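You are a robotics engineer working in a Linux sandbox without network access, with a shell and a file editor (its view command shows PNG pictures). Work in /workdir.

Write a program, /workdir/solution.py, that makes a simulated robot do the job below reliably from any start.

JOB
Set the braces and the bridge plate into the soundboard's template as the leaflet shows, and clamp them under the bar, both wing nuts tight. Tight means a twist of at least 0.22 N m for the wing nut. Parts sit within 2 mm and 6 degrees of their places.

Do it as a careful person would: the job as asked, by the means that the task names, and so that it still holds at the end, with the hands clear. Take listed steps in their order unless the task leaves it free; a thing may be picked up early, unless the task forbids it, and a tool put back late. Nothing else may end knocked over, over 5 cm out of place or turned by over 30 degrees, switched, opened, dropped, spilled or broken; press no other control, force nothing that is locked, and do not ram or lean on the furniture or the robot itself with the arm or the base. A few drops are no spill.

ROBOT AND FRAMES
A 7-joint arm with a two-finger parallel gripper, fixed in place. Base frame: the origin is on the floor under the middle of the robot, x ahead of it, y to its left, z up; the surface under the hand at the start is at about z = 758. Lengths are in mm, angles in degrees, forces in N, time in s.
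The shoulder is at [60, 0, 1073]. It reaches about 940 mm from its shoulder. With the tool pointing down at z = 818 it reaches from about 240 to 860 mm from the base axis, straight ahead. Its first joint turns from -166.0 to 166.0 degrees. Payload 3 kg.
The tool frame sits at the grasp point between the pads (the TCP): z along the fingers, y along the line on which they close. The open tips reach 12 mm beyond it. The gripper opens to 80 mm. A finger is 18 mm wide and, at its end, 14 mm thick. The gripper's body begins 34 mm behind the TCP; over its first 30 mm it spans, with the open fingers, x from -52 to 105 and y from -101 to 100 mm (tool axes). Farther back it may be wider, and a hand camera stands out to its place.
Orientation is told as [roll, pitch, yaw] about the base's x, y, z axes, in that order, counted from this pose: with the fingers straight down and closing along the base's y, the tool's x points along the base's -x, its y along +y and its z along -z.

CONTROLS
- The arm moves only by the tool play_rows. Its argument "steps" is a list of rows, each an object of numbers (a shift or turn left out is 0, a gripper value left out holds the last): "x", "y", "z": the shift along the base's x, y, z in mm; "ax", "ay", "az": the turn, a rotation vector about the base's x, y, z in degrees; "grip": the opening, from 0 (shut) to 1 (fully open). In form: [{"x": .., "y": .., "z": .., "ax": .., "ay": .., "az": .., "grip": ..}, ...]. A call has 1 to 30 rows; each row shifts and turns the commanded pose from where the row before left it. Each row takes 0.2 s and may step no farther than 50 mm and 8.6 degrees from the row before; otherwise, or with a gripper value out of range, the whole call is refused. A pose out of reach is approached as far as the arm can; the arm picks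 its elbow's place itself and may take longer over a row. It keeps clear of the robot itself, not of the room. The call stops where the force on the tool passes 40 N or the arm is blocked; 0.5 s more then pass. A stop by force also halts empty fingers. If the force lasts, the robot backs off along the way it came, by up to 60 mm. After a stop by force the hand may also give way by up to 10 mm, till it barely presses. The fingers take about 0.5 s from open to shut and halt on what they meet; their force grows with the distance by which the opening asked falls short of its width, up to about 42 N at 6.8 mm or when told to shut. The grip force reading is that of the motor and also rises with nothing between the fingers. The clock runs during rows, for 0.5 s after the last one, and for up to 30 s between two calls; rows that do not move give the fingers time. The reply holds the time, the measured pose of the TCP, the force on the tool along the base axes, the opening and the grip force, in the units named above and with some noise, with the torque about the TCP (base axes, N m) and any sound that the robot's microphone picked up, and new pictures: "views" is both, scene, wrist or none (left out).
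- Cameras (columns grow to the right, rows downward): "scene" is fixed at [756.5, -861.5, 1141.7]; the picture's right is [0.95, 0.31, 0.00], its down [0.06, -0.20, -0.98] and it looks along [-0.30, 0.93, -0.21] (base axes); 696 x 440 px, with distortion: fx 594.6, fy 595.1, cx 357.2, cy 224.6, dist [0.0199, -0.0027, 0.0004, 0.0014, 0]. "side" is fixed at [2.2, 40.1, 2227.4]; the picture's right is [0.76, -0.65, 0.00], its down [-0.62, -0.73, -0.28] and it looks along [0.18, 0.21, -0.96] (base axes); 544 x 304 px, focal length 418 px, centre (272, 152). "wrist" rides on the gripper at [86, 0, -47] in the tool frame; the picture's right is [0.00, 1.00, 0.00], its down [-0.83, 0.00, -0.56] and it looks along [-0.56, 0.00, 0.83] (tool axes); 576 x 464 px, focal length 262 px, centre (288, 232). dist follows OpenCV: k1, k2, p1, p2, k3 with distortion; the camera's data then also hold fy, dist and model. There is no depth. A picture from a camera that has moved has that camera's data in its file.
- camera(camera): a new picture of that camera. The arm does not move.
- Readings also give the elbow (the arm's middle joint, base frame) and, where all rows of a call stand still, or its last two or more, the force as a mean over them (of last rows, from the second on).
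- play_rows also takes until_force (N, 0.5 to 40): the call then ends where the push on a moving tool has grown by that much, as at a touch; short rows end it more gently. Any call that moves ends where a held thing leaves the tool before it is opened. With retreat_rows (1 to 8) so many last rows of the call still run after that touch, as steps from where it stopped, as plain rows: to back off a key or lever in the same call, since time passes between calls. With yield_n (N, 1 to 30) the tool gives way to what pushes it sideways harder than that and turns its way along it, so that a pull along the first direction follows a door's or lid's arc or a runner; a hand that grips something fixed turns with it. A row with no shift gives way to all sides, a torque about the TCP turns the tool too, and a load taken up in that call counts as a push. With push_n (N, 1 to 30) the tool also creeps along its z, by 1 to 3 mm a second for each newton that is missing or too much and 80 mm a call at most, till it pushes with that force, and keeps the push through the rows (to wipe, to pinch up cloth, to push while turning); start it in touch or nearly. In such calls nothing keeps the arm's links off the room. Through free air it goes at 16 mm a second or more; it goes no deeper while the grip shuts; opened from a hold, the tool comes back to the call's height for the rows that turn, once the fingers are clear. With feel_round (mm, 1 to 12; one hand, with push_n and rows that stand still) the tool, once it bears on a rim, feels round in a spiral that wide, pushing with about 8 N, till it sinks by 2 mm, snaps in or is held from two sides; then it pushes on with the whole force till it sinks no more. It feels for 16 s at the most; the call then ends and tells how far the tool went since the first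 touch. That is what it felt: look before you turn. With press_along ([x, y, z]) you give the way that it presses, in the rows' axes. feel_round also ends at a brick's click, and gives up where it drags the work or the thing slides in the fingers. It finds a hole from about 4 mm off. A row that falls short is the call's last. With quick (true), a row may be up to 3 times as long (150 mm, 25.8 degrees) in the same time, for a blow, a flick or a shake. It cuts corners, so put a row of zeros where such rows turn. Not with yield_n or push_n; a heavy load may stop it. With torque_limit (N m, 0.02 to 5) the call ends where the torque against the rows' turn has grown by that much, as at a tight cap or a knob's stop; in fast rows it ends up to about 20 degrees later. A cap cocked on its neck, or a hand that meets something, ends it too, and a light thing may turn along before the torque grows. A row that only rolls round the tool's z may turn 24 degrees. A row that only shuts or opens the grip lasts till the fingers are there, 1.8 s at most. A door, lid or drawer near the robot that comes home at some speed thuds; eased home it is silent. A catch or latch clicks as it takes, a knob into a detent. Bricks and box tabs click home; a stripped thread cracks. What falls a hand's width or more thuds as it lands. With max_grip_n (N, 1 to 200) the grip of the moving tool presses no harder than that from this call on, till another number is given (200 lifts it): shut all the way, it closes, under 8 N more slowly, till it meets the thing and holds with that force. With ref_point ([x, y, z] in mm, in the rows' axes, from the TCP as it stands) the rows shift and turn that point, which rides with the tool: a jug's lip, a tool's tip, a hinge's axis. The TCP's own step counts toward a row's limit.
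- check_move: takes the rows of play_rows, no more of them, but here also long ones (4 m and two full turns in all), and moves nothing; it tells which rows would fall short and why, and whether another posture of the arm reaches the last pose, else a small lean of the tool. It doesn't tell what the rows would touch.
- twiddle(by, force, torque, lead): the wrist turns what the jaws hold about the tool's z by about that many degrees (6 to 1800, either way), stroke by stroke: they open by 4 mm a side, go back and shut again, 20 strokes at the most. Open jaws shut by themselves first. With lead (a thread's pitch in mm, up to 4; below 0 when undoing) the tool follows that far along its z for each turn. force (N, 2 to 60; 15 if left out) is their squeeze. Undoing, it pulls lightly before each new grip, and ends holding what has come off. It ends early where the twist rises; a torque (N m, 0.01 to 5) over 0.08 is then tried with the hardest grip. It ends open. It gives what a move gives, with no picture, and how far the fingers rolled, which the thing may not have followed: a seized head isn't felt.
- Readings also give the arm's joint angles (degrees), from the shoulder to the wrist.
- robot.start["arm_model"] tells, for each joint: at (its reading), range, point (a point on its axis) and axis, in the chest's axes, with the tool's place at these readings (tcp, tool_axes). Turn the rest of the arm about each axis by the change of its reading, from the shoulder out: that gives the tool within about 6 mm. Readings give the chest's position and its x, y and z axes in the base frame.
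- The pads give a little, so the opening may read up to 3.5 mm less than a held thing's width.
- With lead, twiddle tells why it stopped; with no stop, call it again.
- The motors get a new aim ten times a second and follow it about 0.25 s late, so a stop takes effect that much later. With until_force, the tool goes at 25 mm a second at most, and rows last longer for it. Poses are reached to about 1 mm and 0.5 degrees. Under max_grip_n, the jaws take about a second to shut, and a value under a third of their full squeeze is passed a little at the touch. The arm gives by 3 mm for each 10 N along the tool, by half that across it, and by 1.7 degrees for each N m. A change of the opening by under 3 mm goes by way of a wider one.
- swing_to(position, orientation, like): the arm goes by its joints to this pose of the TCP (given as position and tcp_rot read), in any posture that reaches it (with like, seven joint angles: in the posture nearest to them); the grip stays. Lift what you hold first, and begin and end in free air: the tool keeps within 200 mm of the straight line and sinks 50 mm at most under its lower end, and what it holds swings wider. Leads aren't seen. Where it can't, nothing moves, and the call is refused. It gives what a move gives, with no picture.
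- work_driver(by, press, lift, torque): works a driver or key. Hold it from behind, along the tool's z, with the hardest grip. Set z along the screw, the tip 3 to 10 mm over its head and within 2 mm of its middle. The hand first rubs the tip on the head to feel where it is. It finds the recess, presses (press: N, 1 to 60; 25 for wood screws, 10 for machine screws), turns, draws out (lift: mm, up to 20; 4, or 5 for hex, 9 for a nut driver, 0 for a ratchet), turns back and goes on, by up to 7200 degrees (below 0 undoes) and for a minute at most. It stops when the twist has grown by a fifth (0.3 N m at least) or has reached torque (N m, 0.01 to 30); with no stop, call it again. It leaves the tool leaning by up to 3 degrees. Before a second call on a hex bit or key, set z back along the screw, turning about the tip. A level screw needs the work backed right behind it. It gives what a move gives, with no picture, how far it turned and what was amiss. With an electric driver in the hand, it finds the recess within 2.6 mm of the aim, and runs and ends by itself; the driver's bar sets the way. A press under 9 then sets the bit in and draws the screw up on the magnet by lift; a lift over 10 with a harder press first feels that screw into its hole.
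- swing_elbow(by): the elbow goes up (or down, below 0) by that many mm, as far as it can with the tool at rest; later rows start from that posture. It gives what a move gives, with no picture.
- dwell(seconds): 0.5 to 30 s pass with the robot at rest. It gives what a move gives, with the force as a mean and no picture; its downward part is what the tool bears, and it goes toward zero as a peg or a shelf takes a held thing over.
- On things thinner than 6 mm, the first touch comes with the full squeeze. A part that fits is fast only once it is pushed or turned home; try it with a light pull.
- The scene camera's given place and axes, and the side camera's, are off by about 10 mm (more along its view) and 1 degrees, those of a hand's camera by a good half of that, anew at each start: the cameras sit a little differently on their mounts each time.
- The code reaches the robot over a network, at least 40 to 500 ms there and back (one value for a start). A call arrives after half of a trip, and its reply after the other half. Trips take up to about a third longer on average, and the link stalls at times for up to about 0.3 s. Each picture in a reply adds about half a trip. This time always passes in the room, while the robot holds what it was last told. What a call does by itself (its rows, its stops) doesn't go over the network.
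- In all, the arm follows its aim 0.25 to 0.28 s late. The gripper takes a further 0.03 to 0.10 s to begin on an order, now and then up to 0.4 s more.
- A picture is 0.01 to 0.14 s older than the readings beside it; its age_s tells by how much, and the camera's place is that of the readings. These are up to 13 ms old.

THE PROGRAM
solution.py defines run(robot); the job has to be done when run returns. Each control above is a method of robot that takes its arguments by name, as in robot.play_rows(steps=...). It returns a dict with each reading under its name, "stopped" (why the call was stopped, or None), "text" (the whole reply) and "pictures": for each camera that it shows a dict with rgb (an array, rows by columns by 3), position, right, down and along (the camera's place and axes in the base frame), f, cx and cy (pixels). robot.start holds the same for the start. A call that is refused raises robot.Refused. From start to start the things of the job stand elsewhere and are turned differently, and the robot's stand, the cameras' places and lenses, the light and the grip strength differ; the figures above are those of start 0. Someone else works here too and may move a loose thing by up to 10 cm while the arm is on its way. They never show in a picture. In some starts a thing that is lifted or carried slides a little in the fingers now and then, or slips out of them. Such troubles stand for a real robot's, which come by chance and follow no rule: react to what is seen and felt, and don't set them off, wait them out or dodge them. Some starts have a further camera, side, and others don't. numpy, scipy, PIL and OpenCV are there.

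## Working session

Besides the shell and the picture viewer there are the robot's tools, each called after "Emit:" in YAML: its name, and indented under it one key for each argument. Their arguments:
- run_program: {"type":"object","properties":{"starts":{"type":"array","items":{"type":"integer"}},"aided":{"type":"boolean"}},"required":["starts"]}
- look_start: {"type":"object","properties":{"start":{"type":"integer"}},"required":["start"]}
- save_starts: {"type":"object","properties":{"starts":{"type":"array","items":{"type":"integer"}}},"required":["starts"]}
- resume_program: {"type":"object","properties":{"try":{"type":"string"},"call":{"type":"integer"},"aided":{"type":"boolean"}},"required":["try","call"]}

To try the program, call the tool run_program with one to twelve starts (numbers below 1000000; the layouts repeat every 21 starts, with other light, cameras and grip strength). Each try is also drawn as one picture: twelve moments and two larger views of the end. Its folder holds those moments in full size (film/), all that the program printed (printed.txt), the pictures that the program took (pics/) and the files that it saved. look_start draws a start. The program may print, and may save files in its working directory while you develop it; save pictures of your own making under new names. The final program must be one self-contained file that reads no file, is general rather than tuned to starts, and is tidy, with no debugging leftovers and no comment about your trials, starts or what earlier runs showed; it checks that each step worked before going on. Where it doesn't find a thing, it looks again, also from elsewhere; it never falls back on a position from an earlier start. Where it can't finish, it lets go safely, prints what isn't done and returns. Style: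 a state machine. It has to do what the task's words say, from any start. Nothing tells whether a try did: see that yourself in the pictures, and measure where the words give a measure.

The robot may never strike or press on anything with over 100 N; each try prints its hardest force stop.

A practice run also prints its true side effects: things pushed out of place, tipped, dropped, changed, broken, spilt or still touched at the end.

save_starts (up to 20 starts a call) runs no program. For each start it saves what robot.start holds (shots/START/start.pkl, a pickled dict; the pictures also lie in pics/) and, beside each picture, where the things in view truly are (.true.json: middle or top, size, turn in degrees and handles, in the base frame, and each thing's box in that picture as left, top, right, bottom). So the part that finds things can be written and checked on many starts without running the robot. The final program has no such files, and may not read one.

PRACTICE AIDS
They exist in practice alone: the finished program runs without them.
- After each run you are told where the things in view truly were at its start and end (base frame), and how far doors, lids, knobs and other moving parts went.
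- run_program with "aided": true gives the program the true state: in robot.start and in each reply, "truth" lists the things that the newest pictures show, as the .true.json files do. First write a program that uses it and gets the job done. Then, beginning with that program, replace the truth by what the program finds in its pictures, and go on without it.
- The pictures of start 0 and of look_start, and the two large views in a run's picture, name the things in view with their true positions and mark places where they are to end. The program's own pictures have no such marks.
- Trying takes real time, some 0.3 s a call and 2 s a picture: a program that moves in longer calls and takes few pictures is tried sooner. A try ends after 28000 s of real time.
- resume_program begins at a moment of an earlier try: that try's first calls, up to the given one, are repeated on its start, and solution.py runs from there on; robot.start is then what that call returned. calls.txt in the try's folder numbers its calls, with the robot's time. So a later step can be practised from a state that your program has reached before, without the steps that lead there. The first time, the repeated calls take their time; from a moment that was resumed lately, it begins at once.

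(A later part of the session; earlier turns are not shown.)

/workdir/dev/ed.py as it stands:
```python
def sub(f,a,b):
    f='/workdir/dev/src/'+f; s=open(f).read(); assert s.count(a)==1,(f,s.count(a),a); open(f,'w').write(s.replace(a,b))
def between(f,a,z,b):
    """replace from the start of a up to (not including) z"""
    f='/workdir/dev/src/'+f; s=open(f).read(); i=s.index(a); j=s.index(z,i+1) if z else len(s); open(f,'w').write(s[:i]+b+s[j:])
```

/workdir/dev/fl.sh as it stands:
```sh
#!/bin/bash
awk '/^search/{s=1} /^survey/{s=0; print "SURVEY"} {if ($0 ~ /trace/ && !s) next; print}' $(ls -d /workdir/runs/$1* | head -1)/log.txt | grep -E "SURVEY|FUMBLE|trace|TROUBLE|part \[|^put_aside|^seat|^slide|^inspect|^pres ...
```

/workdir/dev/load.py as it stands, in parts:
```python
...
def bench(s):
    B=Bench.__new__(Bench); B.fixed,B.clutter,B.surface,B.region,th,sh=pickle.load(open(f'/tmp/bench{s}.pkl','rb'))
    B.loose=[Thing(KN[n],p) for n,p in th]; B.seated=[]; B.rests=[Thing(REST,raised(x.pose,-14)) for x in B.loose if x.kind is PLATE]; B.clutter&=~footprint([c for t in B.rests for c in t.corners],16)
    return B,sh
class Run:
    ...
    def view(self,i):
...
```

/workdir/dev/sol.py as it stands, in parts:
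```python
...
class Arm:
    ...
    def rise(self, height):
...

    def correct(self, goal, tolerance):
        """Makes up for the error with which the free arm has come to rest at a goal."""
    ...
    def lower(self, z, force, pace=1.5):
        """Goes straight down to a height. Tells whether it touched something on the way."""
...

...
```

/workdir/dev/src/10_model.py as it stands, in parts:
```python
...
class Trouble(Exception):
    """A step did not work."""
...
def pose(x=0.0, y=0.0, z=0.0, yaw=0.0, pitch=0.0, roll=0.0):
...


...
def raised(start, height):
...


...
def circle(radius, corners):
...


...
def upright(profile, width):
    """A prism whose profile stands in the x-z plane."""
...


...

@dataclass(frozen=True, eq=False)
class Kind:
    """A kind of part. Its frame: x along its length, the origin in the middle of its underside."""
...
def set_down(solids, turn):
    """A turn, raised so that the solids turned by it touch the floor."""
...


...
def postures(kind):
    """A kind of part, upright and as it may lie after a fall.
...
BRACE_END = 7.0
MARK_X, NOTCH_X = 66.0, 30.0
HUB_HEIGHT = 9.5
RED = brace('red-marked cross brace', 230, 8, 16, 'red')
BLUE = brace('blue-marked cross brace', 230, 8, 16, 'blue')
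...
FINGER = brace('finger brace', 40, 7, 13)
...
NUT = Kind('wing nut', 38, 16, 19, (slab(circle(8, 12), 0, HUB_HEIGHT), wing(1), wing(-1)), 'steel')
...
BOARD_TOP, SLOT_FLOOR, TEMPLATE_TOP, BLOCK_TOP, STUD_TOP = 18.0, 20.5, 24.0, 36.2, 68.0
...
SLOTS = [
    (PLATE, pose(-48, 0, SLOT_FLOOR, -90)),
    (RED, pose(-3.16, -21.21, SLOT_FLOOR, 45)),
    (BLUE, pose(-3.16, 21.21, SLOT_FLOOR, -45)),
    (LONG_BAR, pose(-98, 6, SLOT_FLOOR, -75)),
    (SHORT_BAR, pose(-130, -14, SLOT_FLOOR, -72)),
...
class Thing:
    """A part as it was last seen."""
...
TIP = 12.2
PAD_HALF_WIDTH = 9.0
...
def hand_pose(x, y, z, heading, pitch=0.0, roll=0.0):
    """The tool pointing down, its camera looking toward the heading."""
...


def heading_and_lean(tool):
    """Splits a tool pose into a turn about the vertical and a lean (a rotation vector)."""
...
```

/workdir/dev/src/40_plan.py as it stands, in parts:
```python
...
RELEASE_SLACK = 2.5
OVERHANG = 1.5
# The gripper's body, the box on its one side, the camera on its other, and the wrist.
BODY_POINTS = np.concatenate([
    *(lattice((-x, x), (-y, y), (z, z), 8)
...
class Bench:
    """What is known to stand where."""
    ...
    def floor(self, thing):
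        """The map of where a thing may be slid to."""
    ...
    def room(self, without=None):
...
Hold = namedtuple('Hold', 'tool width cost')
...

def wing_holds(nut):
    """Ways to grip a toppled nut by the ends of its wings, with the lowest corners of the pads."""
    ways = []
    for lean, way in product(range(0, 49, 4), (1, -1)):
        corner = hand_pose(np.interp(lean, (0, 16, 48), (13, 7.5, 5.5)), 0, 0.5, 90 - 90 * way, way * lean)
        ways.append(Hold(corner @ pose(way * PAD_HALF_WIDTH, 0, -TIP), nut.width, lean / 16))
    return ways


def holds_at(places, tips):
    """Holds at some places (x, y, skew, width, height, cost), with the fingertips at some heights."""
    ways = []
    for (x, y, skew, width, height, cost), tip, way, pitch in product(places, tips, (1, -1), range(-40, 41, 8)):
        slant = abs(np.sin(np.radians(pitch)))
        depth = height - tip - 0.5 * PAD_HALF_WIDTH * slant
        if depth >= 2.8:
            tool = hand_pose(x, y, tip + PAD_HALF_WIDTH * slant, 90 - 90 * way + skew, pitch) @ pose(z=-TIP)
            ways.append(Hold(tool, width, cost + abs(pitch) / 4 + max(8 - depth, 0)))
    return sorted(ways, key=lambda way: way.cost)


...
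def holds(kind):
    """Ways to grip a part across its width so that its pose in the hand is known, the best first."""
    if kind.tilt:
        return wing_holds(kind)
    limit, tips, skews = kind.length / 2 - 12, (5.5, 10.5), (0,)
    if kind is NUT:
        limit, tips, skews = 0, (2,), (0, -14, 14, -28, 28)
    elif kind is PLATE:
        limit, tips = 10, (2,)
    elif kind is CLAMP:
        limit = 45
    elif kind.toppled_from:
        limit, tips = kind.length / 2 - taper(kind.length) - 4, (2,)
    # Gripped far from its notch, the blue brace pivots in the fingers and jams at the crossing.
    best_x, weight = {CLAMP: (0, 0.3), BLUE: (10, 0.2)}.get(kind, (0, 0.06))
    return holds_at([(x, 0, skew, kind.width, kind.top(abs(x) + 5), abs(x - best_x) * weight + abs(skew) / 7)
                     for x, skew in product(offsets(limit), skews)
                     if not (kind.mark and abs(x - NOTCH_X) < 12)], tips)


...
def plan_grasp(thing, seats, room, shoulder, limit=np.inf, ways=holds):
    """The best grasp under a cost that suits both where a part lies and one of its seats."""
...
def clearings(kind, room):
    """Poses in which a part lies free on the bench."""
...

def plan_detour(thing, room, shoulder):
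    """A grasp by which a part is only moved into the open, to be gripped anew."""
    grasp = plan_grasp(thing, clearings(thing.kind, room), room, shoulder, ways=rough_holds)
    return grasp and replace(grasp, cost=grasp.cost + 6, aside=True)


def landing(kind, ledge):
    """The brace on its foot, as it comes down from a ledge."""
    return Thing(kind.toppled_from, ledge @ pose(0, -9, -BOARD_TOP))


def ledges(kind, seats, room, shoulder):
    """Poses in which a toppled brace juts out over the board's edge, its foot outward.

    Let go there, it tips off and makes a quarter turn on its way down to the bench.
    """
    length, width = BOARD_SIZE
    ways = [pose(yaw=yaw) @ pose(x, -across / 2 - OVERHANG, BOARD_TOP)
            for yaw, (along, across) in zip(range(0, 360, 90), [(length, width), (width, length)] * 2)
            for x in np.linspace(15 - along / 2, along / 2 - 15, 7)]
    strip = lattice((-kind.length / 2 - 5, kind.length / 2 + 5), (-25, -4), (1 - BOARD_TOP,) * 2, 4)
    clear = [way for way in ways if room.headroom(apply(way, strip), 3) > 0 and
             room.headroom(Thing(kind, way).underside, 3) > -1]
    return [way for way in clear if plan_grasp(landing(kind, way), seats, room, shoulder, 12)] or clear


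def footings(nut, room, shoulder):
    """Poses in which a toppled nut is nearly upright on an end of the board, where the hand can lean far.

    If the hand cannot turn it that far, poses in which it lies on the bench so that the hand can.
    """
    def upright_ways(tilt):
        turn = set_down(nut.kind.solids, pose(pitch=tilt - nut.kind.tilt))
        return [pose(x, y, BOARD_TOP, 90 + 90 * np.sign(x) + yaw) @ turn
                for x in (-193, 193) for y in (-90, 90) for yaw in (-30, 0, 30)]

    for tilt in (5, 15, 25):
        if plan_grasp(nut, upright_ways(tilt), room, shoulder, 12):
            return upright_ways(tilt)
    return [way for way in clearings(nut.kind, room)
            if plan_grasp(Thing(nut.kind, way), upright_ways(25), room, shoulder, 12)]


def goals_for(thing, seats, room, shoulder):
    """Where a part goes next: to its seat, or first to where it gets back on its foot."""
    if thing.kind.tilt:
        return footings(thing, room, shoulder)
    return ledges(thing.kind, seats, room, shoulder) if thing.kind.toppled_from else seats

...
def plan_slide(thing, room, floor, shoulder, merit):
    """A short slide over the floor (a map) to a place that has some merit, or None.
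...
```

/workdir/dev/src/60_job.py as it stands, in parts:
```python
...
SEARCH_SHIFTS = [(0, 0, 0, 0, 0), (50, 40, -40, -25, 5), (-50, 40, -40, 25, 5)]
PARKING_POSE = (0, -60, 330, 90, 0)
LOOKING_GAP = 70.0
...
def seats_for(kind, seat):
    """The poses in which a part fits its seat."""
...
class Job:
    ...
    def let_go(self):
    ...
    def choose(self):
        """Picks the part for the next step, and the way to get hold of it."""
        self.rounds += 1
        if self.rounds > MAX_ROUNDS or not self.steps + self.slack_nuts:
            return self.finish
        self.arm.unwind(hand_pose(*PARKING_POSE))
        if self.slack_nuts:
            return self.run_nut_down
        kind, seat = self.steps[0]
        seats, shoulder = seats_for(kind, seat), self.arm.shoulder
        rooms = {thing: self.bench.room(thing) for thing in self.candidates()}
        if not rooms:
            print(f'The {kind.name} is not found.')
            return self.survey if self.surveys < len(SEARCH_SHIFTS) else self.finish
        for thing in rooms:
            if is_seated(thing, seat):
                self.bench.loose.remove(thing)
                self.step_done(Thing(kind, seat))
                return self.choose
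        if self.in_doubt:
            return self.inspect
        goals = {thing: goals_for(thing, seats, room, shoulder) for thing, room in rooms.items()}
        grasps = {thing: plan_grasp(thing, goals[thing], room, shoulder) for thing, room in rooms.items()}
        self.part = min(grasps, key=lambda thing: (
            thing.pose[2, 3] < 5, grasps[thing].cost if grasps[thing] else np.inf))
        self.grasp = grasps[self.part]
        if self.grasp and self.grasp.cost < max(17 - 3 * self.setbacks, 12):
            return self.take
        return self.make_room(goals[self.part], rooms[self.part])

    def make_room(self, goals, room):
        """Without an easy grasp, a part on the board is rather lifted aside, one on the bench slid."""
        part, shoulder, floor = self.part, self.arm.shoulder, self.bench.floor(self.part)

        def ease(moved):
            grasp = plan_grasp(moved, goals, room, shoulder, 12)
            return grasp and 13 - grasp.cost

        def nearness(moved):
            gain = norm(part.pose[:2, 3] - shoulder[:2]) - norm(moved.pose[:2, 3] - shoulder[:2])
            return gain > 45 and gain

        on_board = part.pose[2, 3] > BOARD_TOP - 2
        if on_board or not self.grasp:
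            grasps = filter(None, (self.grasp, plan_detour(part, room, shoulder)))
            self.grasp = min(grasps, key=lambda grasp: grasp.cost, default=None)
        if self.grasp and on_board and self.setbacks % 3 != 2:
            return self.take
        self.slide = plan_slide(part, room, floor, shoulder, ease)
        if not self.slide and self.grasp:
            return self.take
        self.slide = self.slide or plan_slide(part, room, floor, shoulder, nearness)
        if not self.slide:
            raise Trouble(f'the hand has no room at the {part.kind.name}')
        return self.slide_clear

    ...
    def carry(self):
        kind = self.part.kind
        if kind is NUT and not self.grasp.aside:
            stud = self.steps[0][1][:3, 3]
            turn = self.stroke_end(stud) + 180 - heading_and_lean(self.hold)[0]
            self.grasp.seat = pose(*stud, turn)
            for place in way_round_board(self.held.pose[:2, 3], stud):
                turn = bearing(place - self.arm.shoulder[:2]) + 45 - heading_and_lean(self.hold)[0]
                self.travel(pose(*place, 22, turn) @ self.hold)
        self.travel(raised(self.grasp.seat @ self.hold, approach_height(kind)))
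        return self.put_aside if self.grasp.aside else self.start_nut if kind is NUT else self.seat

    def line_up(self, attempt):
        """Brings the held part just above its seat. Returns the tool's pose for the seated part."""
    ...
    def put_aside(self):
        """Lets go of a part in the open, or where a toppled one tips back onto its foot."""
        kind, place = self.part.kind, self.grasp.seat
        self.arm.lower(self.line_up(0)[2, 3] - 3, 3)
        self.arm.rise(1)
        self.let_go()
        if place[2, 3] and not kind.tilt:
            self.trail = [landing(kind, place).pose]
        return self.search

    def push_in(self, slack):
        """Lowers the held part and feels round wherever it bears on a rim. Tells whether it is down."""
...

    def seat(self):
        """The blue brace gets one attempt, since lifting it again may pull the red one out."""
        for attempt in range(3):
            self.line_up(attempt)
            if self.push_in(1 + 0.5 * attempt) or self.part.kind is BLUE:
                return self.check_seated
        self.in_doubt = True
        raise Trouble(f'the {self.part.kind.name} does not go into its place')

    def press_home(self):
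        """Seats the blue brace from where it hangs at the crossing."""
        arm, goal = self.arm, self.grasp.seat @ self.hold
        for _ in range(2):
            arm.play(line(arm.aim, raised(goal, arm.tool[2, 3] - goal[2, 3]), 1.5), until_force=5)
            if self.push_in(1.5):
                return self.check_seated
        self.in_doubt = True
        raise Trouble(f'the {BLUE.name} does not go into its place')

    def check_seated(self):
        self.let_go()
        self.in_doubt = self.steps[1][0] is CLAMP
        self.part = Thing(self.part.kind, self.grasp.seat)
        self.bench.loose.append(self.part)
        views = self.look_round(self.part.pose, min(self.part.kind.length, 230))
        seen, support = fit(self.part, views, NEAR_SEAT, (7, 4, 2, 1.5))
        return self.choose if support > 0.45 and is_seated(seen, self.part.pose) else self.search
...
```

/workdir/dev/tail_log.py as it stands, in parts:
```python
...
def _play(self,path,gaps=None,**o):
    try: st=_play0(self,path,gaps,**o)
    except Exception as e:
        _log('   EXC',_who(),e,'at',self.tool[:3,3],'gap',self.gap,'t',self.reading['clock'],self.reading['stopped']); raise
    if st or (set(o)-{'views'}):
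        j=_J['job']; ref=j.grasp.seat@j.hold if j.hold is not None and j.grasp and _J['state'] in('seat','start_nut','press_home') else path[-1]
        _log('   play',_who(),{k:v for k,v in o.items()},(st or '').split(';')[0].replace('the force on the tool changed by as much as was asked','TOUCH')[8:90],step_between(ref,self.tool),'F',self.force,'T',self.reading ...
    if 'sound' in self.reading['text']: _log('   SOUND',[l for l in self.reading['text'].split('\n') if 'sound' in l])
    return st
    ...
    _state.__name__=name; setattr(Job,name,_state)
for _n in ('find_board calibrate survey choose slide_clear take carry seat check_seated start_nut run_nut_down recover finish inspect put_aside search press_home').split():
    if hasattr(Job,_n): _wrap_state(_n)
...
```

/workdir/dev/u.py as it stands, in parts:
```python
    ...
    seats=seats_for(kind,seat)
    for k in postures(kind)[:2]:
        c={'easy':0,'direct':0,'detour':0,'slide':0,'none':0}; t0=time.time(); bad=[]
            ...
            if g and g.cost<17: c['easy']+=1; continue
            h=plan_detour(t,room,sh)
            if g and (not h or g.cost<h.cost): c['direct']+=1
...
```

View /workdir/dev/t.png

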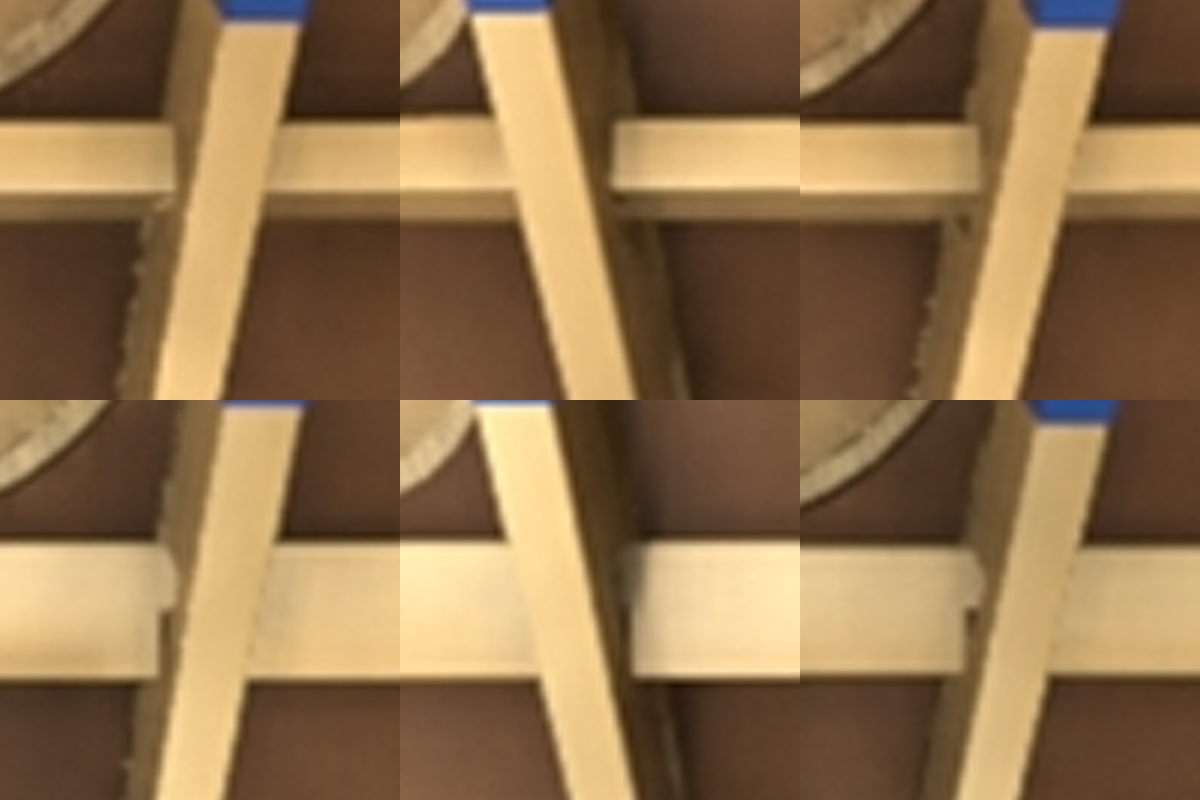

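```bash
cd /workdir
python3 - <<'E'
import sys; sys.path.insert(0,'dev')
from ed import *
between('40_plan.py','def wing_holds(nut):','def holds_at(','''def end_holds(kind):
    """Ways to grip a toppled nut or finger brace by its ends, with the lowest corners of the pads.

    The hand leans toward the part's top, so that leaning the other way turns the part upright.
    """
    ways = []
    for lean, way in product(range(0, 49, 4), (1, -1)):
        tool = hand_pose(0, 0, 0.5, 90 - 90 * way, way * lean) @ pose(way * PAD_HALF_WIDTH, 0, -TIP)
        if kind.tilt:
            ways.append(Hold(pose(np.interp(lean, (0, 16, 48), (13, 7.5, 5.5))) @ tool, kind.width, lean / 16))
        elif lean >= 32:
            corner = pose(0, 5.5 - kind.width / 2, kind.height - BRACE_END, 90)
            ways.append(Hold(corner @ tool, kind.length, (48 - lean) / 8))
    return sorted(ways, key=lambda way: way.cost)


''')
sub('40_plan.py','''    if kind.tilt:
        return wing_holds(kind)
''','''    if kind.toppled_from in (NUT, FINGER):
        return end_holds(kind)
''')
between('40_plan.py','def plan_detour(','def landing(','''def plan_detour(thing, goals, room, shoulder):
    """A grasp by which a part is only moved into the open, where it is easy to grip anew."""
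    places = [place for place in clearings(thing.kind, room)
              if plan_grasp(Thing(thing.kind, place), goals, room, shoulder, EASY)]
    grasp = plan_grasp(thing, places, room, shoulder, ways=rough_holds)
    return grasp and replace(grasp, cost=grasp.cost + 6, aside=True)


''')
between('40_plan.py','def footings(','@dataclass\nclass Slide','''def footings(nut, room, shoulder):
    """Poses in which a toppled nut is nearly upright on an end of the board, where the hand can lean far."""
    for tilt in (5, 15, 25):
        turn = set_down(nut.kind.solids, pose(pitch=tilt - nut.kind.tilt))
        ways = [pose(x, y, BOARD_TOP, 90 + 90 * np.sign(x) + yaw) @ turn
                for x in (-193, 193) for y in (-90, 90) for yaw in (-30, 0, 30)]
        if plan_grasp(nut, ways, room, shoulder, EASY):
            break
    return ways


def goals_for(thing, seats, room, shoulder):
    """Where a part goes next: to its seat, or first to where it gets back on its foot."""
    kind = thing.kind
    if kind.toppled_from is NUT:
        return footings(thing, room, shoulder)
    if kind.toppled_from is FINGER:
        return [raised(way, 9) @ set_down(kind.solids, pose(roll=80)) for way in clearings(kind, room)]
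    return ledges(kind, seats, room, shoulder) if kind.toppled_from else seats


''')
sub('40_plan.py','seats, room, shoulder, 12)] or clear','seats, room, shoulder, EASY)] or clear')
sub('40_plan.py','OVERHANG = 1.5\n','OVERHANG = 1.5\nEASY = 12               # the cost under which a grasp needs no preparing\n')
sub('60_job.py','max(17 - 3 * self.setbacks, 12)','EASY + max(5 - 3 * self.setbacks, 0)')
sub('60_job.py','''            grasp = plan_grasp(moved, goals, room, shoulder, 12)
            return grasp and 13 - grasp.cost''','''            grasp = plan_grasp(moved, goals, room, shoulder, EASY)
            return grasp and EASY - grasp.cost''')
between('60_job.py','        on_board = part.pose[2, 3]','        self.slide = plan_slide(part, room, floor, shoulder, ease)','''        grasps = filter(None, (self.grasp, plan_detour(part, goals, room, shoulder)))
        self.grasp = min(grasps, key=lambda grasp: grasp.cost, default=None)
        has_fallen = part.pose[2, 3] > BOARD_TOP - 2 or part.kind.toppled_from
        if self.grasp and has_fallen and self.setbacks % 3 != 2:
            return self.take
''')
sub('60_job.py','"""Without an easy grasp, a part on the board is rather lifted aside, one on the bench slid."""','"""Without an easy grasp, a part that has fallen is rather lifted aside, any other slid."""')
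sub('60_job.py','''        self.arm.lower(self.line_up(0)[2, 3] - 3, 3)
        self.arm.rise(1)
        self.let_go()
        if place[2, 3] and not kind.tilt:''','''        self.arm.lower(self.line_up(0)[2, 3] - 12, 3)
        self.arm.rise(1)
        self.let_go()
        if place[2, 3] == BOARD_TOP:''')
between('60_job.py','    def seat(self):','    def press_home(','''    def seat(self):
        for attempt in range(3):
            self.line_up(attempt)
            if self.push_in(1 + 0.5 * attempt):
                return self.check_seated
        self.in_doubt = True
        raise Trouble(f'the {self.part.kind.name} does not go into its place')

    def cross(self):
        """Tries the blue brace on the red one at places close together, until their notches mesh.

        Slid along under load it would tip the red one over, and once it is in, lifting it may pull that out.
        """
        arm, goal = self.arm, self.line_up(0)
        for x, y in NOTCH_TRIALS:
            if x or y:
                above = pose(x, y, NOTCH_DEPTH + 3) @ goal
                arm.rise(above[2, 3] - arm.tool[2, 3])
                arm.correct(above, 0.4)
            arm.lower(goal[2, 3] + 4, 2, 1)
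            if arm.tool[2, 3] < goal[2, 3] + NOTCH_DEPTH - 2.5:
                break
        self.push_in(1)
        return self.check_seated

''')
sub('60_job.py','return self.put_aside if self.grasp.aside else self.start_nut if kind is NUT else self.seat','return self.put_aside if self.grasp.aside else {NUT: self.start_nut, BLUE: self.cross}.get(kind, self.seat)')
sub('60_job.py','PARKING_POSE = ','NOTCH_TRIALS = [(0, 0), *circle(1.0, 4), *circle(1.6, 8)[1::2]]\nPARKING_POSE = ')
sub('10_model.py','MARK_X, NOTCH_X = 66.0, 30.0','MARK_X, NOTCH_X, NOTCH_DEPTH = 66.0, 30.0, 8.0')
E
sed -i "s/search press_home')/search press_home cross')/; s/in('seat','start_nut','press_home')/in('seat','start_nut','press_home','cross')/" dev/tail_log.py; sed -i 's/|^press_home|/|^press_home|^cross|cross\/lower|/' dev/fl.sh
sed -i 's/plan_detour(t,room,sh)/plan_detour(t,goals,room,sh)/; s/for k in postures(kind)\[:2\]:/for k in postures(kind)[:3] if kind is FINGER else []:/' dev/u.py
python3 dev/build.py log x14; cd dev; cat > w.py <<'E'
from load import *
import time
R=Run('045_start38'); B=Bench([R.view(i) for i in range(1,13)]); sh=R.d['shoulder']
B.seated=[Thing(k,s) for k,s in SLOTS[:6]]; room=B.room(); seats=seats_for(*SLOTS[6])
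for k in postures(FINGER)[1:]+postures(NUT)[1:3]:
    for p in ((280,-160),(-275,-100),(450,0),(236,-100)):
        out=[];t0=time.time()
        for yaw in range(0,360,30):
            t=Thing(k,pose(*p,0,yaw)); w=goals_for(t,seats,room,sh); g=plan_grasp(t,w,room,sh,17)
            if not g:
                h=plan_detour(t,w,room,sh); out.append(f'D{round(h.cost)}' if h else 'none'); continue
            out.append(f'{round(norm(heading_and_lean(g.hold)[1]))}/{round(norm(heading_and_lean(g.seat@g.hold)[1]))}:{round(g.cost)}')
        print(k.name[:4],k.height,p,*out,round((time.time()-t0)/12,1),flush=True)
E
timeout 280 python3 w.py; timeout 280 python3 u.py 12
```

```text
fing 7 (280, -160) 48/32:0 D9 D9 D9 48/32:0 32/48:2 32/48:2 32/48:2 32/48:2 48/32:0 48/32:0 48/32:0 0.2
fing 7 (-275, -100) 32/48:2 32/48:6 44/36:7 44/36:0 48/32:0 48/32:0 48/32:0 32/48:2 D9 D9 D9 D9 0.2
fing 7 (450, 0) D9 44/36:6 48/32:0 48/32:0 48/32:0 32/48:2 32/48:2 32/48:2 32/48:2 32/48:2 32/48:8 D9 0.1
fing 7 (236, -100) D9 none none D12 none none D9 none none none none none 0.7
fing 13 (280, -160) 48/32:0 D6 D6 D6 48/32:0 36/44:2 36/44:2 36/44:2 36/44:2 48/32:0 48/32:0 48/32:0 0.2
fing 13 (-275, -100) 36/44:2 32/48:6 44/36:8 44/36:0 48/32:0 48/32:0 48/32:0 36/44:2 D6 D6 D6 D6 0.2
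fing 13 (450, 0) D6 44/36:6 48/32:0 48/32:0 48/32:0 36/44:2 36/44:2 36/44:2 36/44:2 32/48:2 32/48:9 D6 0.1
fing 13 (236, -100) D6 D21 none D19 none D20 D6 D21 none 40/40:11 none D20 0.7
wing 19 (280, -160) 32/66:2 32/66:2 32/66:4 D6 D6 D6 D6 32/66:2 32/66:2 32/66:2 32/66:2 32/66:2 1.8
wing 19 (-275, -100) D6 D6 D6 32/66:2 D6 D6 D6 D6 32/66:2 32/66:2 32/66:2 D6 3.4
wing 19 (450, 0) 32/66:3 32/66:9 D6 D6 D6 32/66:5 32/66:2 32/66:2 32/66:2 32/66:2 32/66:2 32/66:2 1.5
wing 19 (236, -100) 32/66:16 none none none none none none none none none none none 4.6
wing 16 (280, -160) 24/61:2 24/61:2 40/45:2 40/45:2 28/47:2 28/47:2 24/61:2 24/61:2 24/61:2 24/61:2 24/61:2 24/61:2 0.2
wing 16 (-275, -100) 24/61:2 24/61:4 28/47:2 24/61:2 24/61:3 40/45:8 40/45:2 40/45:2 24/61:2 24/61:2 24/61:2 24/61:2 0.2
wing 16 (450, 0) 24/61:2 24/61:4 24/61:8 28/47:7 40/45:7 40/45:2 24/61:2 24/61:2 24/61:2 24/61:2 24/61:2 24/61:2 0.2
wing 16 (236, -100) 44/41:6 none none none none none none none none none none none 0.8
finger brace up {'easy': 12, 'direct': 0, 'detour': 0, 'slide': 0, 'none': 0} 0.0 []
finger brace lying {'easy': 3, 'direct': 0, 'detour': 9, 'slide': 0, 'none': 0} 0.5 []
finger brace lying {'easy': 3, 'direct': 0, 'detour': 9, 'slide': 0, 'none': 0} 0.5 []
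finger brace up {'easy': 10, 'direct': 0, 'detour': 1, 'slide': 1, 'none': 0} 0.0 [(-103, -36, 24, 265)]
finger brace lying {'easy': 3, 'direct': 0, 'detour': 8, 'slide': 0, 'none': 1} 0.5 [(-48, 106, 24, 47)]
finger brace lying {'easy': 1, 'direct': 0, 'detour': 11, 'slide': 0, 'none': 0} 0.6 []
finger brace up {'easy': 12, 'direct': 0, 'detour': 0, 'slide': 0, 'none': 0} 0.0 []
finger brace lying {'easy': 3, 'direct': 0, 'detour': 9, 'slide': 0, 'none': 0} 0.5 []
finger brace lying {'easy': 6, 'direct': 0, 'detour': 5, 'slide': 1, 'none': 0} 0.4 [(28, -33, 24, -32)]
finger brace up {'easy': 12, 'direct': 0, 'detour': 0, 'slide': 0, 'none': 0} 0.0 []
finger brace lying {'easy': 1, 'direct': 0, 'detour': 11, 'slide': 0, 'none': 0} 0.6 []
finger brace lying {'easy': 7, 'direct': 0, 'detour': 5, 'slide': 0, 'none': 0} 0.3 []
```

```bash
cd /workdir && python3 - <<'E'
import sys; sys.path.insert(0,'dev')
from ed import *
between('40_plan.py','def plan_detour(','def landing(','''def plan_detour(thing, stopovers, room, shoulder, limit=np.inf):
    """A grasp under a cost by which a part is only moved to a stopover, to be gripped anew."""
    grasp = plan_grasp(thing, stopovers, room, shoulder, limit - EASY / 2, rough_holds)
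    return grasp and replace(grasp, cost=grasp.cost + EASY / 2, aside=True)


''')
between('60_job.py','        part, shoulder, floor = self.part','        def nearness(','''        part, shoulder, floor = self.part, self.arm.shoulder, self.bench.floor(self.part)
        has_fallen = part.pose[2, 3] > BOARD_TOP - 2 or part.kind.toppled_from
        stopovers = [place for place in clearings(part.kind, room)
                     if plan_grasp(Thing(part.kind, place), goals, room, shoulder, EASY)]

        def ease(moved):
            grasp = (plan_grasp(moved, goals, room, shoulder, EASY) or
                     has_fallen and plan_detour(moved, stopovers, room, shoulder, EASY))
            return grasp and EASY - grasp.cost

''')
between('60_job.py','        grasps = filter(None, (self.grasp, plan_detour','        if self.grasp and has_fallen','''        limit = self.grasp.cost if self.grasp else np.inf
        self.grasp = plan_detour(part, stopovers, room, shoulder, limit) or self.grasp
''')
E
python3 dev/build.py log x14; sed -n '/def make_room/,/def inspect/p' dev/src/60_job.py
```

```text
    def make_room(self, goals, room):
        """Without an easy grasp, a part that has fallen is rather lifted aside, any other slid."""
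        part, shoulder, floor = self.part, self.arm.shoulder, self.bench.floor(self.part)
        has_fallen = part.pose[2, 3] > BOARD_TOP - 2 or part.kind.toppled_from
        stopovers = [place for place in clearings(part.kind, room)
                     if plan_grasp(Thing(part.kind, place), goals, room, shoulder, EASY)]

        def ease(moved):
            grasp = (plan_grasp(moved, goals, room, shoulder, EASY) or
                     has_fallen and plan_detour(moved, stopovers, room, shoulder, EASY))
            return grasp and EASY - grasp.cost

        def nearness(moved):
            gain = norm(part.pose[:2, 3] - shoulder[:2]) - norm(moved.pose[:2, 3] - shoulder[:2])
            return gain > 45 and gain

        limit = self.grasp.cost if self.grasp else np.inf
        self.grasp = plan_detour(part, stopovers, room, shoulder, limit) or self.grasp
        if self.grasp and has_fallen and self.setbacks % 3 != 2:
            return self.take
        self.slide = plan_slide(part, room, floor, shoulder, ease)
        if not self.slide and self.grasp:
            return self.take
        self.slide = self.slide or plan_slide(part, room, floor, shoulder, nearness)
        if not self.slide:
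            raise Trouble(f'the hand has no room at the {part.kind.name}')
        return self.slide_clear

    def inspect(self):
```

Emit:
run_program:
  starts: [34,47]

```text
start 34: the program ran to its end; ended at 2716 s after 1397 calls; force stops 2, the hardest at 40 N; side effects: none; picture: runs/047_start34/film.png
truly, at the start (base frame, mm): red-marked cross brace middle [236.0, 618.0, 748.0], turned 43.0 degrees; blue-marked cross brace middle [195.0, 649.0, 748.0], turned 45.0 degrees; wide shoulder brace middle [138.0, 672.0, 748.0], turned 47.0 degrees; long tone bar middle [85.0, 780.0, 748.0], turned -169.0 degrees; short tone bar middle [562.0, 44.0, 748.0], turned 126.0 degrees; finger brace middle [621.0, 271.0, 746.0], turned -75.0 degrees; finger brace middle [787.0, 417.0, 746.0], turned -116.0 degrees; finger brace middle [793.0, 162.0, 746.0], turned 109.0 degrees; finger brace middle [633.0, 170.0, 746.0], turned -51.0 degrees; flat neck graft middle [631.0, 81.0, 744.0], turned 170.0 degrees; bridge plate middle [691.0, 290.0, 756.0], turned 51.0 degrees; clamp bar middle [287.0, 345.0, 749.0], turned -45.0 degrees; wing nut middle [739.0, 96.0, 750.0], turned -55.0 degrees; wing nut middle [479.0, 142.0, 750.0], turned 65.0 degrees; bridge plate rest middle [691.0, 290.0, 747.0], turned -39.0 degrees
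truly, at the end (base frame, mm): red-marked cross brace middle [410.0, 443.0, 768.0], turned 0.0 degrees; blue-marked cross brace middle [441.0, 474.0, 768.0], turned -90.0 degrees; wide shoulder brace middle [517.0, 367.0, 768.0], turned 45.0 degrees; long tone bar middle [363.0, 530.0, 768.0], turned -120.0 degrees; short tone bar middle [326.0, 539.0, 768.0], turned -117.0 degrees; finger brace middle [340.0, 412.0, 767.0], turned -90.0 degrees; finger brace middle [380.0, 413.0, 767.0], turned 90.0 degrees; finger brace middle [471.0, 503.0, 767.0], turned -180.0 degrees; finger brace middle [471.0, 543.0, 767.0], turned 0.0 degrees; flat neck graft middle [536.0, 348.0, 765.0], turned -135.0 degrees; bridge plate middle [394.0, 491.0, 763.0], turned -45.0 degrees; clamp bar middle [427.0, 456.0, 785.0], turned -45.0 degrees; wing nut middle [285.0, 599.0, 804.0], turned -40.0 degrees; wing nut middle [571.0, 313.0, 804.0], turned 130.0 degrees; leaflet middle [620.0, 674.0, 873.0], turned -48.0 degrees
take: the flat neck graft is not between the fingers
take: the flat neck graft is not between the fingers
take: the flat neck graft is not between the fingers
take: the flat neck graft is not between the fingers
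take: the arm was stopped (stopped in row 1: the force on the tool passed its limit at 40 N (the readings are from after the stop); the commanded pose is now the measured one)

start 47: the program ran to its end; ended at 1720 s after 845 calls; force stops 0; side effects: none; picture: runs/047_start47/film.png
truly, at the start (base frame, mm): red-marked cross brace middle [702.0, 397.0, 748.0], turned -7.0 degrees; blue-marked cross brace middle [515.0, 440.0, 748.0], turned 0.0 degrees; wide shoulder brace middle [394.0, 480.0, 748.0], turned -5.0 degrees; long tone bar middle [390.0, 534.0, 748.0], turned 13.0 degrees; short tone bar middle [668.0, -264.0, 748.0], turned 140.0 degrees; finger brace middle [540.0, -362.0, 746.0], turned -109.0 degrees; finger brace middle [473.0, -375.0, 746.0], turned 95.0 degrees; finger brace middle [426.0, -382.0, 746.0], turned -61.0 degrees; finger brace middle [550.0, -216.0, 746.0], turned -95.0 degrees; flat neck graft middle [398.0, -276.0, 744.0], turned -43.0 degrees; bridge plate middle [481.0, -253.0, 756.0], turned 3.0 degrees; clamp bar middle [348.0, 0.0, 749.0], turned 85.0 degrees; wing nut middle [572.0, -158.0, 750.0], turned 81.0 degrees; wing nut middle [308.0, -283.0, 750.0], turned 118.0 degrees
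truly, at the end (base frame, mm): red-marked cross brace middle [504.0, 123.0, 768.0], turned -45.0 degrees; blue-marked cross brace middle [546.0, 124.0, 768.0], turned -135.0 degrees; wide shoulder brace middle [394.0, 480.0, 748.0], turned -5.0 degrees; long tone bar middle [534.0, 201.0, 768.0], turned -173.0 degrees; short tone bar middle [511.0, 250.0, 768.0], turned -162.0 degrees; finger brace middle [617.0, 151.0, 767.0], turned -45.0 degrees; finger brace middle [391.0, 516.0, 743.0], turned 2.0 degrees; finger brace middle [486.0, 501.0, 743.0], turned 1.0 degrees; finger brace middle [589.0, 122.0, 767.0], turned -45.0 degrees; flat neck graft middle [398.0, -276.0, 744.0], turned -43.0 degrees; bridge plate middle [525.0, 168.0, 763.0], turned -90.0 degrees; clamp bar middle [348.0, 0.0, 749.0], turned 85.0 degrees; wing nut middle [572.0, -158.0, 750.0], turned 81.0 degrees; wing nut middle [308.0, -283.0, 750.0], turned 118.0 degrees; leaflet middle [838.0, 82.0, 873.0], turned -92.0 degrees
take: the part has left the hand
take: something is in the way of the fingers
take: something is in the way of the fingers
Not done: finger brace, finger brace, flat neck graft, wide shoulder brace, clamp bar, wing nut, wing nut
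```

```bash
cd /workdir && dev/fl.sh 047_start34 | sed 's/grasp ((/g/; s/ play cross.lower {.until_force.: 2}//' | cut -c1-110 | sed -n '5,200p'
```

```text
seat red-marked cross brace t 115.9 pic 17
 part [-300.59 -29.08 0. ] 90 g[-5. , 0. , 17.7]), 180, ([0., 0.]), 20, (3.0)) 
cross blue-marked cross brace t 167.8 pic 20
 [-0.06 -0.54 3.6 0.08 0.07 -0.01]
 part [-470.71 -14.03 0. ] 56 g[35. , 0. , 22.7]), 180, ([0., 0.]), 16, (15.2)) 
 FUMBLE 30 45 [-113.34 14.06 51.91]
 -> [-134.42 6.72 24.22] [ 0.93 -0.11 -69.42] ON BACK 0.82 p23
 part [-134.42 6.72 24.22] -69 g[-25. , 0. , 14.2]), 180, ([0., 0.]), 20, (3.3)) 
put_aside long tone bar t 253.8 pic 27
  in row 8: TOUCH [ 0. 0.07 11.34 0.23 0.04 0.03]
 -> [209.92 160.86 -0.43] [ -3.08 -0.06 -175.26] LYING 0.92 p27
 part [209.92 160.86 -0.43] -175 g[-30. , 0. , 14.2]), 0, ([0., 0.]), 24, (11.0)) 
put_aside long tone bar t 291.9 pic 31
  in row 7: TOUCH [ 0.56 0.78 10.97 -0.17 -0.11 -0.29]
 -> [210.65 150.49 -0.4 ] [ -1. -0.25 178.78] 0.92 p31
 part [210.65 150.49 -0.4 ] 179 g[-30. , 0. , 17.7]), 0, ([0., 0.]), 20, (4.0)) 
seat long tone bar t 329.9 pic 35
 part [ 385.64 -196.62 0. ] -9 g[ 0. , 0. , 17.7]), 0, ([0., 0.]), 20, (0.0)) 
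 FUMBLE 45 -45 [-137.01 -11.42 66.51]
 -> [-137.11 -11.38 24.5 ] [ -0.29 0.09 104.55] 0.87 p38
 part [-137.11 -11.38 24.5 ] 105 g[ 0. , 0. , 17.7]), 0, ([0., 0.]), 20, (0.0)) 
seat short tone bar t 398.7 pic 42
 part [347.08 -57.22 0. ] -6 g[ 0. , 0. , 17.7]), 180, ([0., 0.]), 19, (0.5)) 
 FUMBLE 60 45 [-33.94 89.38 79.62]
 -> [-25.92 79.64 24.11] [-0.53 0.01 37.11] 0.91 p45
 part [-25.92 79.64 24.11] 37 g[ 0. , 0. , 17.7]), 0, ([0., 0.]), 19, (0.5)) 
seat finger brace t 482.5 pic 49
 part [267.03 5.61 0. ] -29 g[ 0. , 0. , 17.7]), 180, ([0., 0.]), 19, (0.5)) 
 FUMBLE 60 45 [-2.53 55.37 81.5 ]
 -> [-11.06 75.55 23.61] [ -2.99 -0.66 -70.98] LYING 0.91 p52
 part [-11.06 75.55 23.61] -71 g[ 0. , 0. , 14.2]), 180, ([0., 0.]), 19, (15.0)) 
put_aside finger brace t 577.3 pic 56
  in row 8: TOUCH [ 0.26 -1.16 10.44 0.26 0.04 0.09]
 -> [-319.31 -41.28 -0.08] [ 0.11 0.31 90.23] LYING 0.91 p56
 part [465.88 49.88 0. ] -26 g[ 0. , 0. , 17.7]), 180, ([0., 0.]), 19, (2.1)) 
seat finger brace t 625.3 pic 60
 part [-319.31 -41.28 -0.08] 90 g[ 0. , 1. , 15.8]), 90, ([-44., 0.]), 52, (6.2)) 
put_aside finger brace t 662.7 pic 63
  in row 9: TOUCH [-0.35 0.6 9.74 0.14 -0.01 0.17]
 -> [319.57 -52.01 -0.42] [ 0.27 -0.32 179.93] LYING 0.91 p63
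 part [319.57 -52.01 -0.42] 180 g[-0. , -2.17, 16.24]), -90, ([-32., 0.]), 52, (3.2)) 
put_aside finger brace t 711.4 pic 67
  in row 8: TOUCH [-0.87 -0.59 10.68 0.24 0.06 -0.13]
 -> [335.45 -41.25 -0.61] [ 1.34 0.02 -89.91] LYING 0.93 p67
 part [335.45 -41.25 -0.61] -90 g[ 0. , 2.04, 15.98]), 90, ([-48., 0.]), 52, (1.2)) 
put_aside finger brace t 756.6 pic 71
  in row 11: TOUCH [0.7 0.04 7.15 0.06 0.07 0.07]
 -> [321.84 -52.71 0.01] [ 0.36 -0. 178.78] LYING 0.93 p71
 part [321.84 -52.71 0.01] 179 g[-0. , -2.17, 15.62]), -90, ([-32., 0.]), 52, (2.0)) 
put_aside finger brace t 800.5 pic 75
  in row 8: TOUCH [-0.57 0.61 10.35 0.02 0.03 -0.01]
 -> [336.64 -38.85 -0.46] [ 0.48 0.15 -96.05] LYING 0.91 p75
 part [336.64 -38.85 -0.46] -96 g[ 0. , 2.04, 15.91]), 90, ([-48., 0.]), 52, (1.5)) 
put_aside finger brace t 845.6 pic 79
  in row 11: TOUCH [ 0.17 -0.63 6.36 0.15 -0.08 0.12]
 -> [320.94 -46.43 -0.36] [ 0.37 -0. -1.25] 0.93 p79
 part [320.94 -46.43 -0.36] -1 g[ 0. , 0. , 17.7]), 180, ([0., 0.]), 19, (0.5)) 
 FUMBLE 45 45 [-27.85 -91.1 64.91]
 -> [ -32.72 -102.79 24.21] [2.52 0.12 3.34] LYING 0.92 p83
 part [ -32.72 -102.79 24.21] 3 g[-0. , -2.17, 15.62]), -90, ([-32., 0.]), 52, (3.7)) 
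put_aside finger brace t 944.7 pic 87
  in row 8: TOUCH [-0.26 0.67 10.95 -0.21 0.17 0.1 ]
 -> [333.79 -40.28 -0.63] [ 2.19 0.15 -83.72] LYING 0.93 p87
 part [333.79 -40.28 -0.63] -84 g[ 0. , 2.04, 16.08]), 90, ([-48., 0.]), 52, (1.5)) 
put_aside finger brace t 991.1 pic 91
  in row 12: TOUCH [-1.64 -0.46 6.03 -0.07 0.01 0.37]
 -> [318.26 -57.59 -0.15] [ 0.46 -0.06 -179.79] LYING 0.91 p91
 part [318.26 -57.59 -0.15] -180 g[-0. , -2.17, 15.8 ]), -90, ([-32., 0.]), 52, (2.4)) 
put_aside finger brace t 1039.0 pic 95
  in row 9: TOUCH [-0.73 1.12 10.56 0.29 -0.16 -0.07]
 -> [337.49 -38.92 -0.74] [ 2.17 0.26 -90.13] LYING 0.92 p95
 part [337.49 -38.92 -0.74] -90 g[ 0. , 2.04, 16.26]), 90, ([-48., 0.]), 52, (1.8)) 
put_aside finger brace t 1087.2 pic 99
  in row 11: TOUCH [ 0.64 -0.34 6.59 0.05 -0.03 -0. ]
 -> [320.15 -54.12 -0.24] [ 0.69 -0.07 179.61] LYING 0.91 p99
 part [320.15 -54.12 -0.24] 180 g[-0. , -2.17, 15.9 ]), -90, ([-32., 0.]), 52, (2.6)) 
put_aside finger brace t 1136.4 pic 103
  in row 8: TOUCH [-0.15 0.63 10.9 -0.06 0.04 0.12]
 -> [330.19 -39.43 -0.22] [ 0.32 0.34 79.46] 0.92 p103
 part [330.19 -39.43 -0.22] 79 g[ 0. , 0. , 17.7]), 0, ([0., 0.]), 19, (0.5)) 
seat finger brace t 1178.4 pic 107
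 part [281.32 225.64 0. ] -71 g[ 4.96, -0. , 20.31]), 180, ([ 0., 24.]), 19, (14.5)) 
 FUMBLE 45 45 [ -1.23 -58.89 65.1 ]
 -> [-11.08 -66.82 24.32] [ 1.06 0.14 100.76] LYING 0.91 p110
 part [-11.08 -66.82 24.32] 101 g[ 0. , 0. , 14.2]), 0, ([0., 0.]), 17, (23.0)) 
put_aside finger brace t 1257.1 pic 114
  in row 7: TOUCH [ 0.04 -0.41 11.44 -0.19 -0.26 -0.27]
 -> [-318.62 -40.8 -0.48] [-0.56 -0.14 89.61] LYING 0.91 p114
 part [-318.62 -40.8 -0.48] 90 g[ 0. , 1. , 16.1]), 90, ([-44., 0.]), 52, (6.8)) 
put_aside finger brace t 1303.3 pic 118
  in row 10: TOUCH [-1.12 -0.36 9.21 -0.38 0.34 0.11]
 -> [318.9 -51.77 -0.37] [ -0.46 -0.5 -179.54] LYING 0.91 p118
 part [318.9 -51.77 -0.37] -180 g[-0. , -2.17, 16.3 ]), -90, ([-32., 0.]), 52, (3.4)) 
put_aside finger brace t 1352.0 pic 122
  in row 9: TOUCH [ 0.2 0.4 10.84 -0.29 0.11 0.16]
 -> [335.74 -39.96 -0.69] [ 1.93 0.18 -80.06] LYING 0.92 p122
 part [335.74 -39.96 -0.69] -80 g[ 0. , 2.04, 16.16]), 90, ([-48., 0.]), 52, (1.6)) 
put_aside finger brace t 1399.8 pic 126
  in row 11: TOUCH [0.35 0.06 6.77 0.15 0.07 0.08]
 -> [320.8 -53.68 -0.51] [ 0.77 -0.36 178.25] LYING 0.93 p126
 part [320.8 -53.68 -0.51] 178 g[-0. , -2.17, 16.35]), -90, ([-32., 0.]), 52, (3.5)) 
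put_aside finger brace t 1448.3 pic 130
  in row 8: TOUCH [ 0.52 -0.31 10.92 -0.14 0.01 -0.18]
 -> [333.93 -41.24 -0.66] [ 1.83 -0.01 -83.98] LYING 0.92 p130
 part [333.93 -41.24 -0.66] -84 g[ 0. , 2.04, 16.02]), 90, ([-48., 0.]), 52, (1.3)) 
put_aside finger brace t 1495.7 pic 134
  in row 11: TOUCH [ 0.41 -1.17 6.27 0.26 0.05 0.13]
 -> [321.07 -55.61 -0.24] [ 0.91 -0.23 179.65] LYING 0.91 p134
 part [321.07 -55.61 -0.24] 180 g[-0. , -2.17, 16. ]), -90, ([-32., 0.]), 52, (2.8)) 
put_aside finger brace t 1545.8 pic 138
  in row 8: TOUCH [-0.37 0.14 10.41 -0.24 0. -0.06]
 -> [334.91 -40.75 -0.81] [ 2.35 0.24 -80.91] LYING 0.92 p138
 part [334.91 -40.75 -0.81] -81 g[ 0. , 2.04, 16.31]), 90, ([-48., 0.]), 52, (1.9)) 
put_aside finger brace t 1593.8 pic 142
  in row 11: TOUCH [-1.55 0.22 6.97 -0.23 -0.19 0.01]
 -> [318.97 -51.47 0.11] [ 0.35 -0.06 179.74] LYING 0.91 p142
 part [318.97 -51.47 0.11] 180 g[-0. , -2.17, 15.62]), -90, ([-32., 0.]), 52, (2.0)) 
put_aside finger brace t 1642.9 pic 146
  in row 8: TOUCH [-0.73 -0.36 10.55 -0.06 -0.08 -0.14]
 -> [336.93 -41.38 -0.65] [ 2.11 0.22 -88.16] LYING 0.93 p146
 part [336.93 -41.38 -0.65] -88 g[ 0. , 2.04, 16.13]), 90, ([-48., 0.]), 52, (1.6)) 
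put_aside finger brace t 1689.6 pic 150
  in row 11: TOUCH [-0.6 0.53 5.69 0.27 0.06 -0.12]
 -> [319.24 -51.77 -0.58] [ -0.58 -0.36 179.93] LYING 0.93 p150
 part [319.24 -51.77 -0.58] 180 g[-0. , -2.17, 16.42]), -90, ([-32., 0.]), 52, (3.6)) 
put_aside finger brace t 1736.6 pic 154
  in row 9: TOUCH [ 0.41 -1.16 10.5 0.09 -0.13 -0.24]
 -> [329.64 -42.59 -0.65] [ -0.81 0.07 100.3 ] 0.91 p154
 part [329.64 -42.59 -0.65] 100 g[ 0. , 0. , 17.7]), 0, ([0., 0.]), 19, (0.5)) 
seat finger brace t 1776.5 pic 158
 part [ 408.63 -121.01 0. ] 35 g[-15. , 0. , 17.7]), 0, ([0., 0.]), 30, (5.5)) 
 FUMBLE 60 45 [161.73 2.83 80.49]
 -> [129.58 2.06 24.06] [-16.76 -0.38 90.05] 0.76 p161
 part [129.58 2.06 24.06] 90 g[-15. , 0. , 17.7]), 0, ([0., 0.]), 33, (5.5)) 
 TROUBLE the flat neck graft is not between the fingers
SURVEY
 -> [129.19 1.47 23.47] [-17.68 -0.47 90.16] 0.81 p176
 part [129.19 1.47 23.47] 90 g[-15. , 0. , 17.7]), 0, ([0., 0.]), 33, (5.5)) 
 TROUBLE the flat neck graft is not between the fingers
 -> [129.34 1.53 23.74] [-18.1 -0.49 90.22] 0.86 p180
 part [129.34 1.53 23.74] 90 g[-15. , 0. , 17.7]), 0, ([0., 0.]), 33, (5.5)) 
 TROUBLE the flat neck graft is not between the fingers
SURVEY
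 -> [129.23 -0.07 23.62] [-17.87 -0.32 90.15] 0.69 p195
 part [129.23 -0.07 23.62] 90 g[-15. , 0. , 17.7]), 0, ([0., 0.]), 33, (5.5)) 
 TROUBLE the flat neck graft is not between the fingers
 -> [129.35 0.52 23.25] [-18.22 -0.38 90.23] 0.62 p199
 part [129.35 0.52 23.25] 90 g[-15. , 0. , 17.7]), 0, ([0., 0.]), 33, (5.5)) 
 TROUBLE the arm was stopped (stopped in row 1: the force on the tool passed its limit at 40 N (the readings a
SURVEY
 -> [125.59 1.75 25.03] [ 0.34 -0.33 89.34] 0.85 p214
 part [125.59 1.75 25.03] 89 g[-15. , 0. , 17.7]), 0, ([0., 0.]), 30, (5.5)) 
seat flat neck graft t 2155.7 pic 218
 part [-357.3 -53.06 0. ] -88 g[ 0. , 0. , 22.7]), 0, ([0., 0.]), 24, (2.5)) 
 FUMBLE 60 -45 [131.63 20.5 80.42]
 -> [133.84 18.34 23.65] [ -0. -0.09 -90.98] LYING 0.71 p221
 part [133.84 18.34 23.65] -91 g[-38.36, 0. , 16.21]), 180, ([ -0., -16.]), 28, (11.0)) 
put_aside wide shoulder brace t 2249.8 pic 225
  in row 8: TOUCH [ 0.28 -1.51 11.28 0.08 -0.12 0.22]
 -> [208.31 152.28 -0.68] [ -0.29 -0.27 175.66] 0.95 p225
 part [208.31 152.28 -0.68] 176 g[-35. , 0. , 22.7]), 0, ([0., 0.]), 24, (6.8)) 
seat wide shoulder brace t 2293.8 pic 229
inspect clamp bar t 2307.5 pic 231
 part [ -20.57 -178.12 0. ] 0 g[ 0. , 0. , 17.7]), 180, ([0., 0.]), 36, (2.0)) 
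seat clamp bar t 2340.5 pic 236
 part [475.08 -34.69 0. ] 170 g[ 0. , 0. , 14.2]), 0, ([0., 0.]), 28, (0.0)) 
 part [ 258.85 -185.71 0. ] 110 g[ 0. , 0. , 14.2]), 0, ([0., 0.]), 28, (0.0)) 
```

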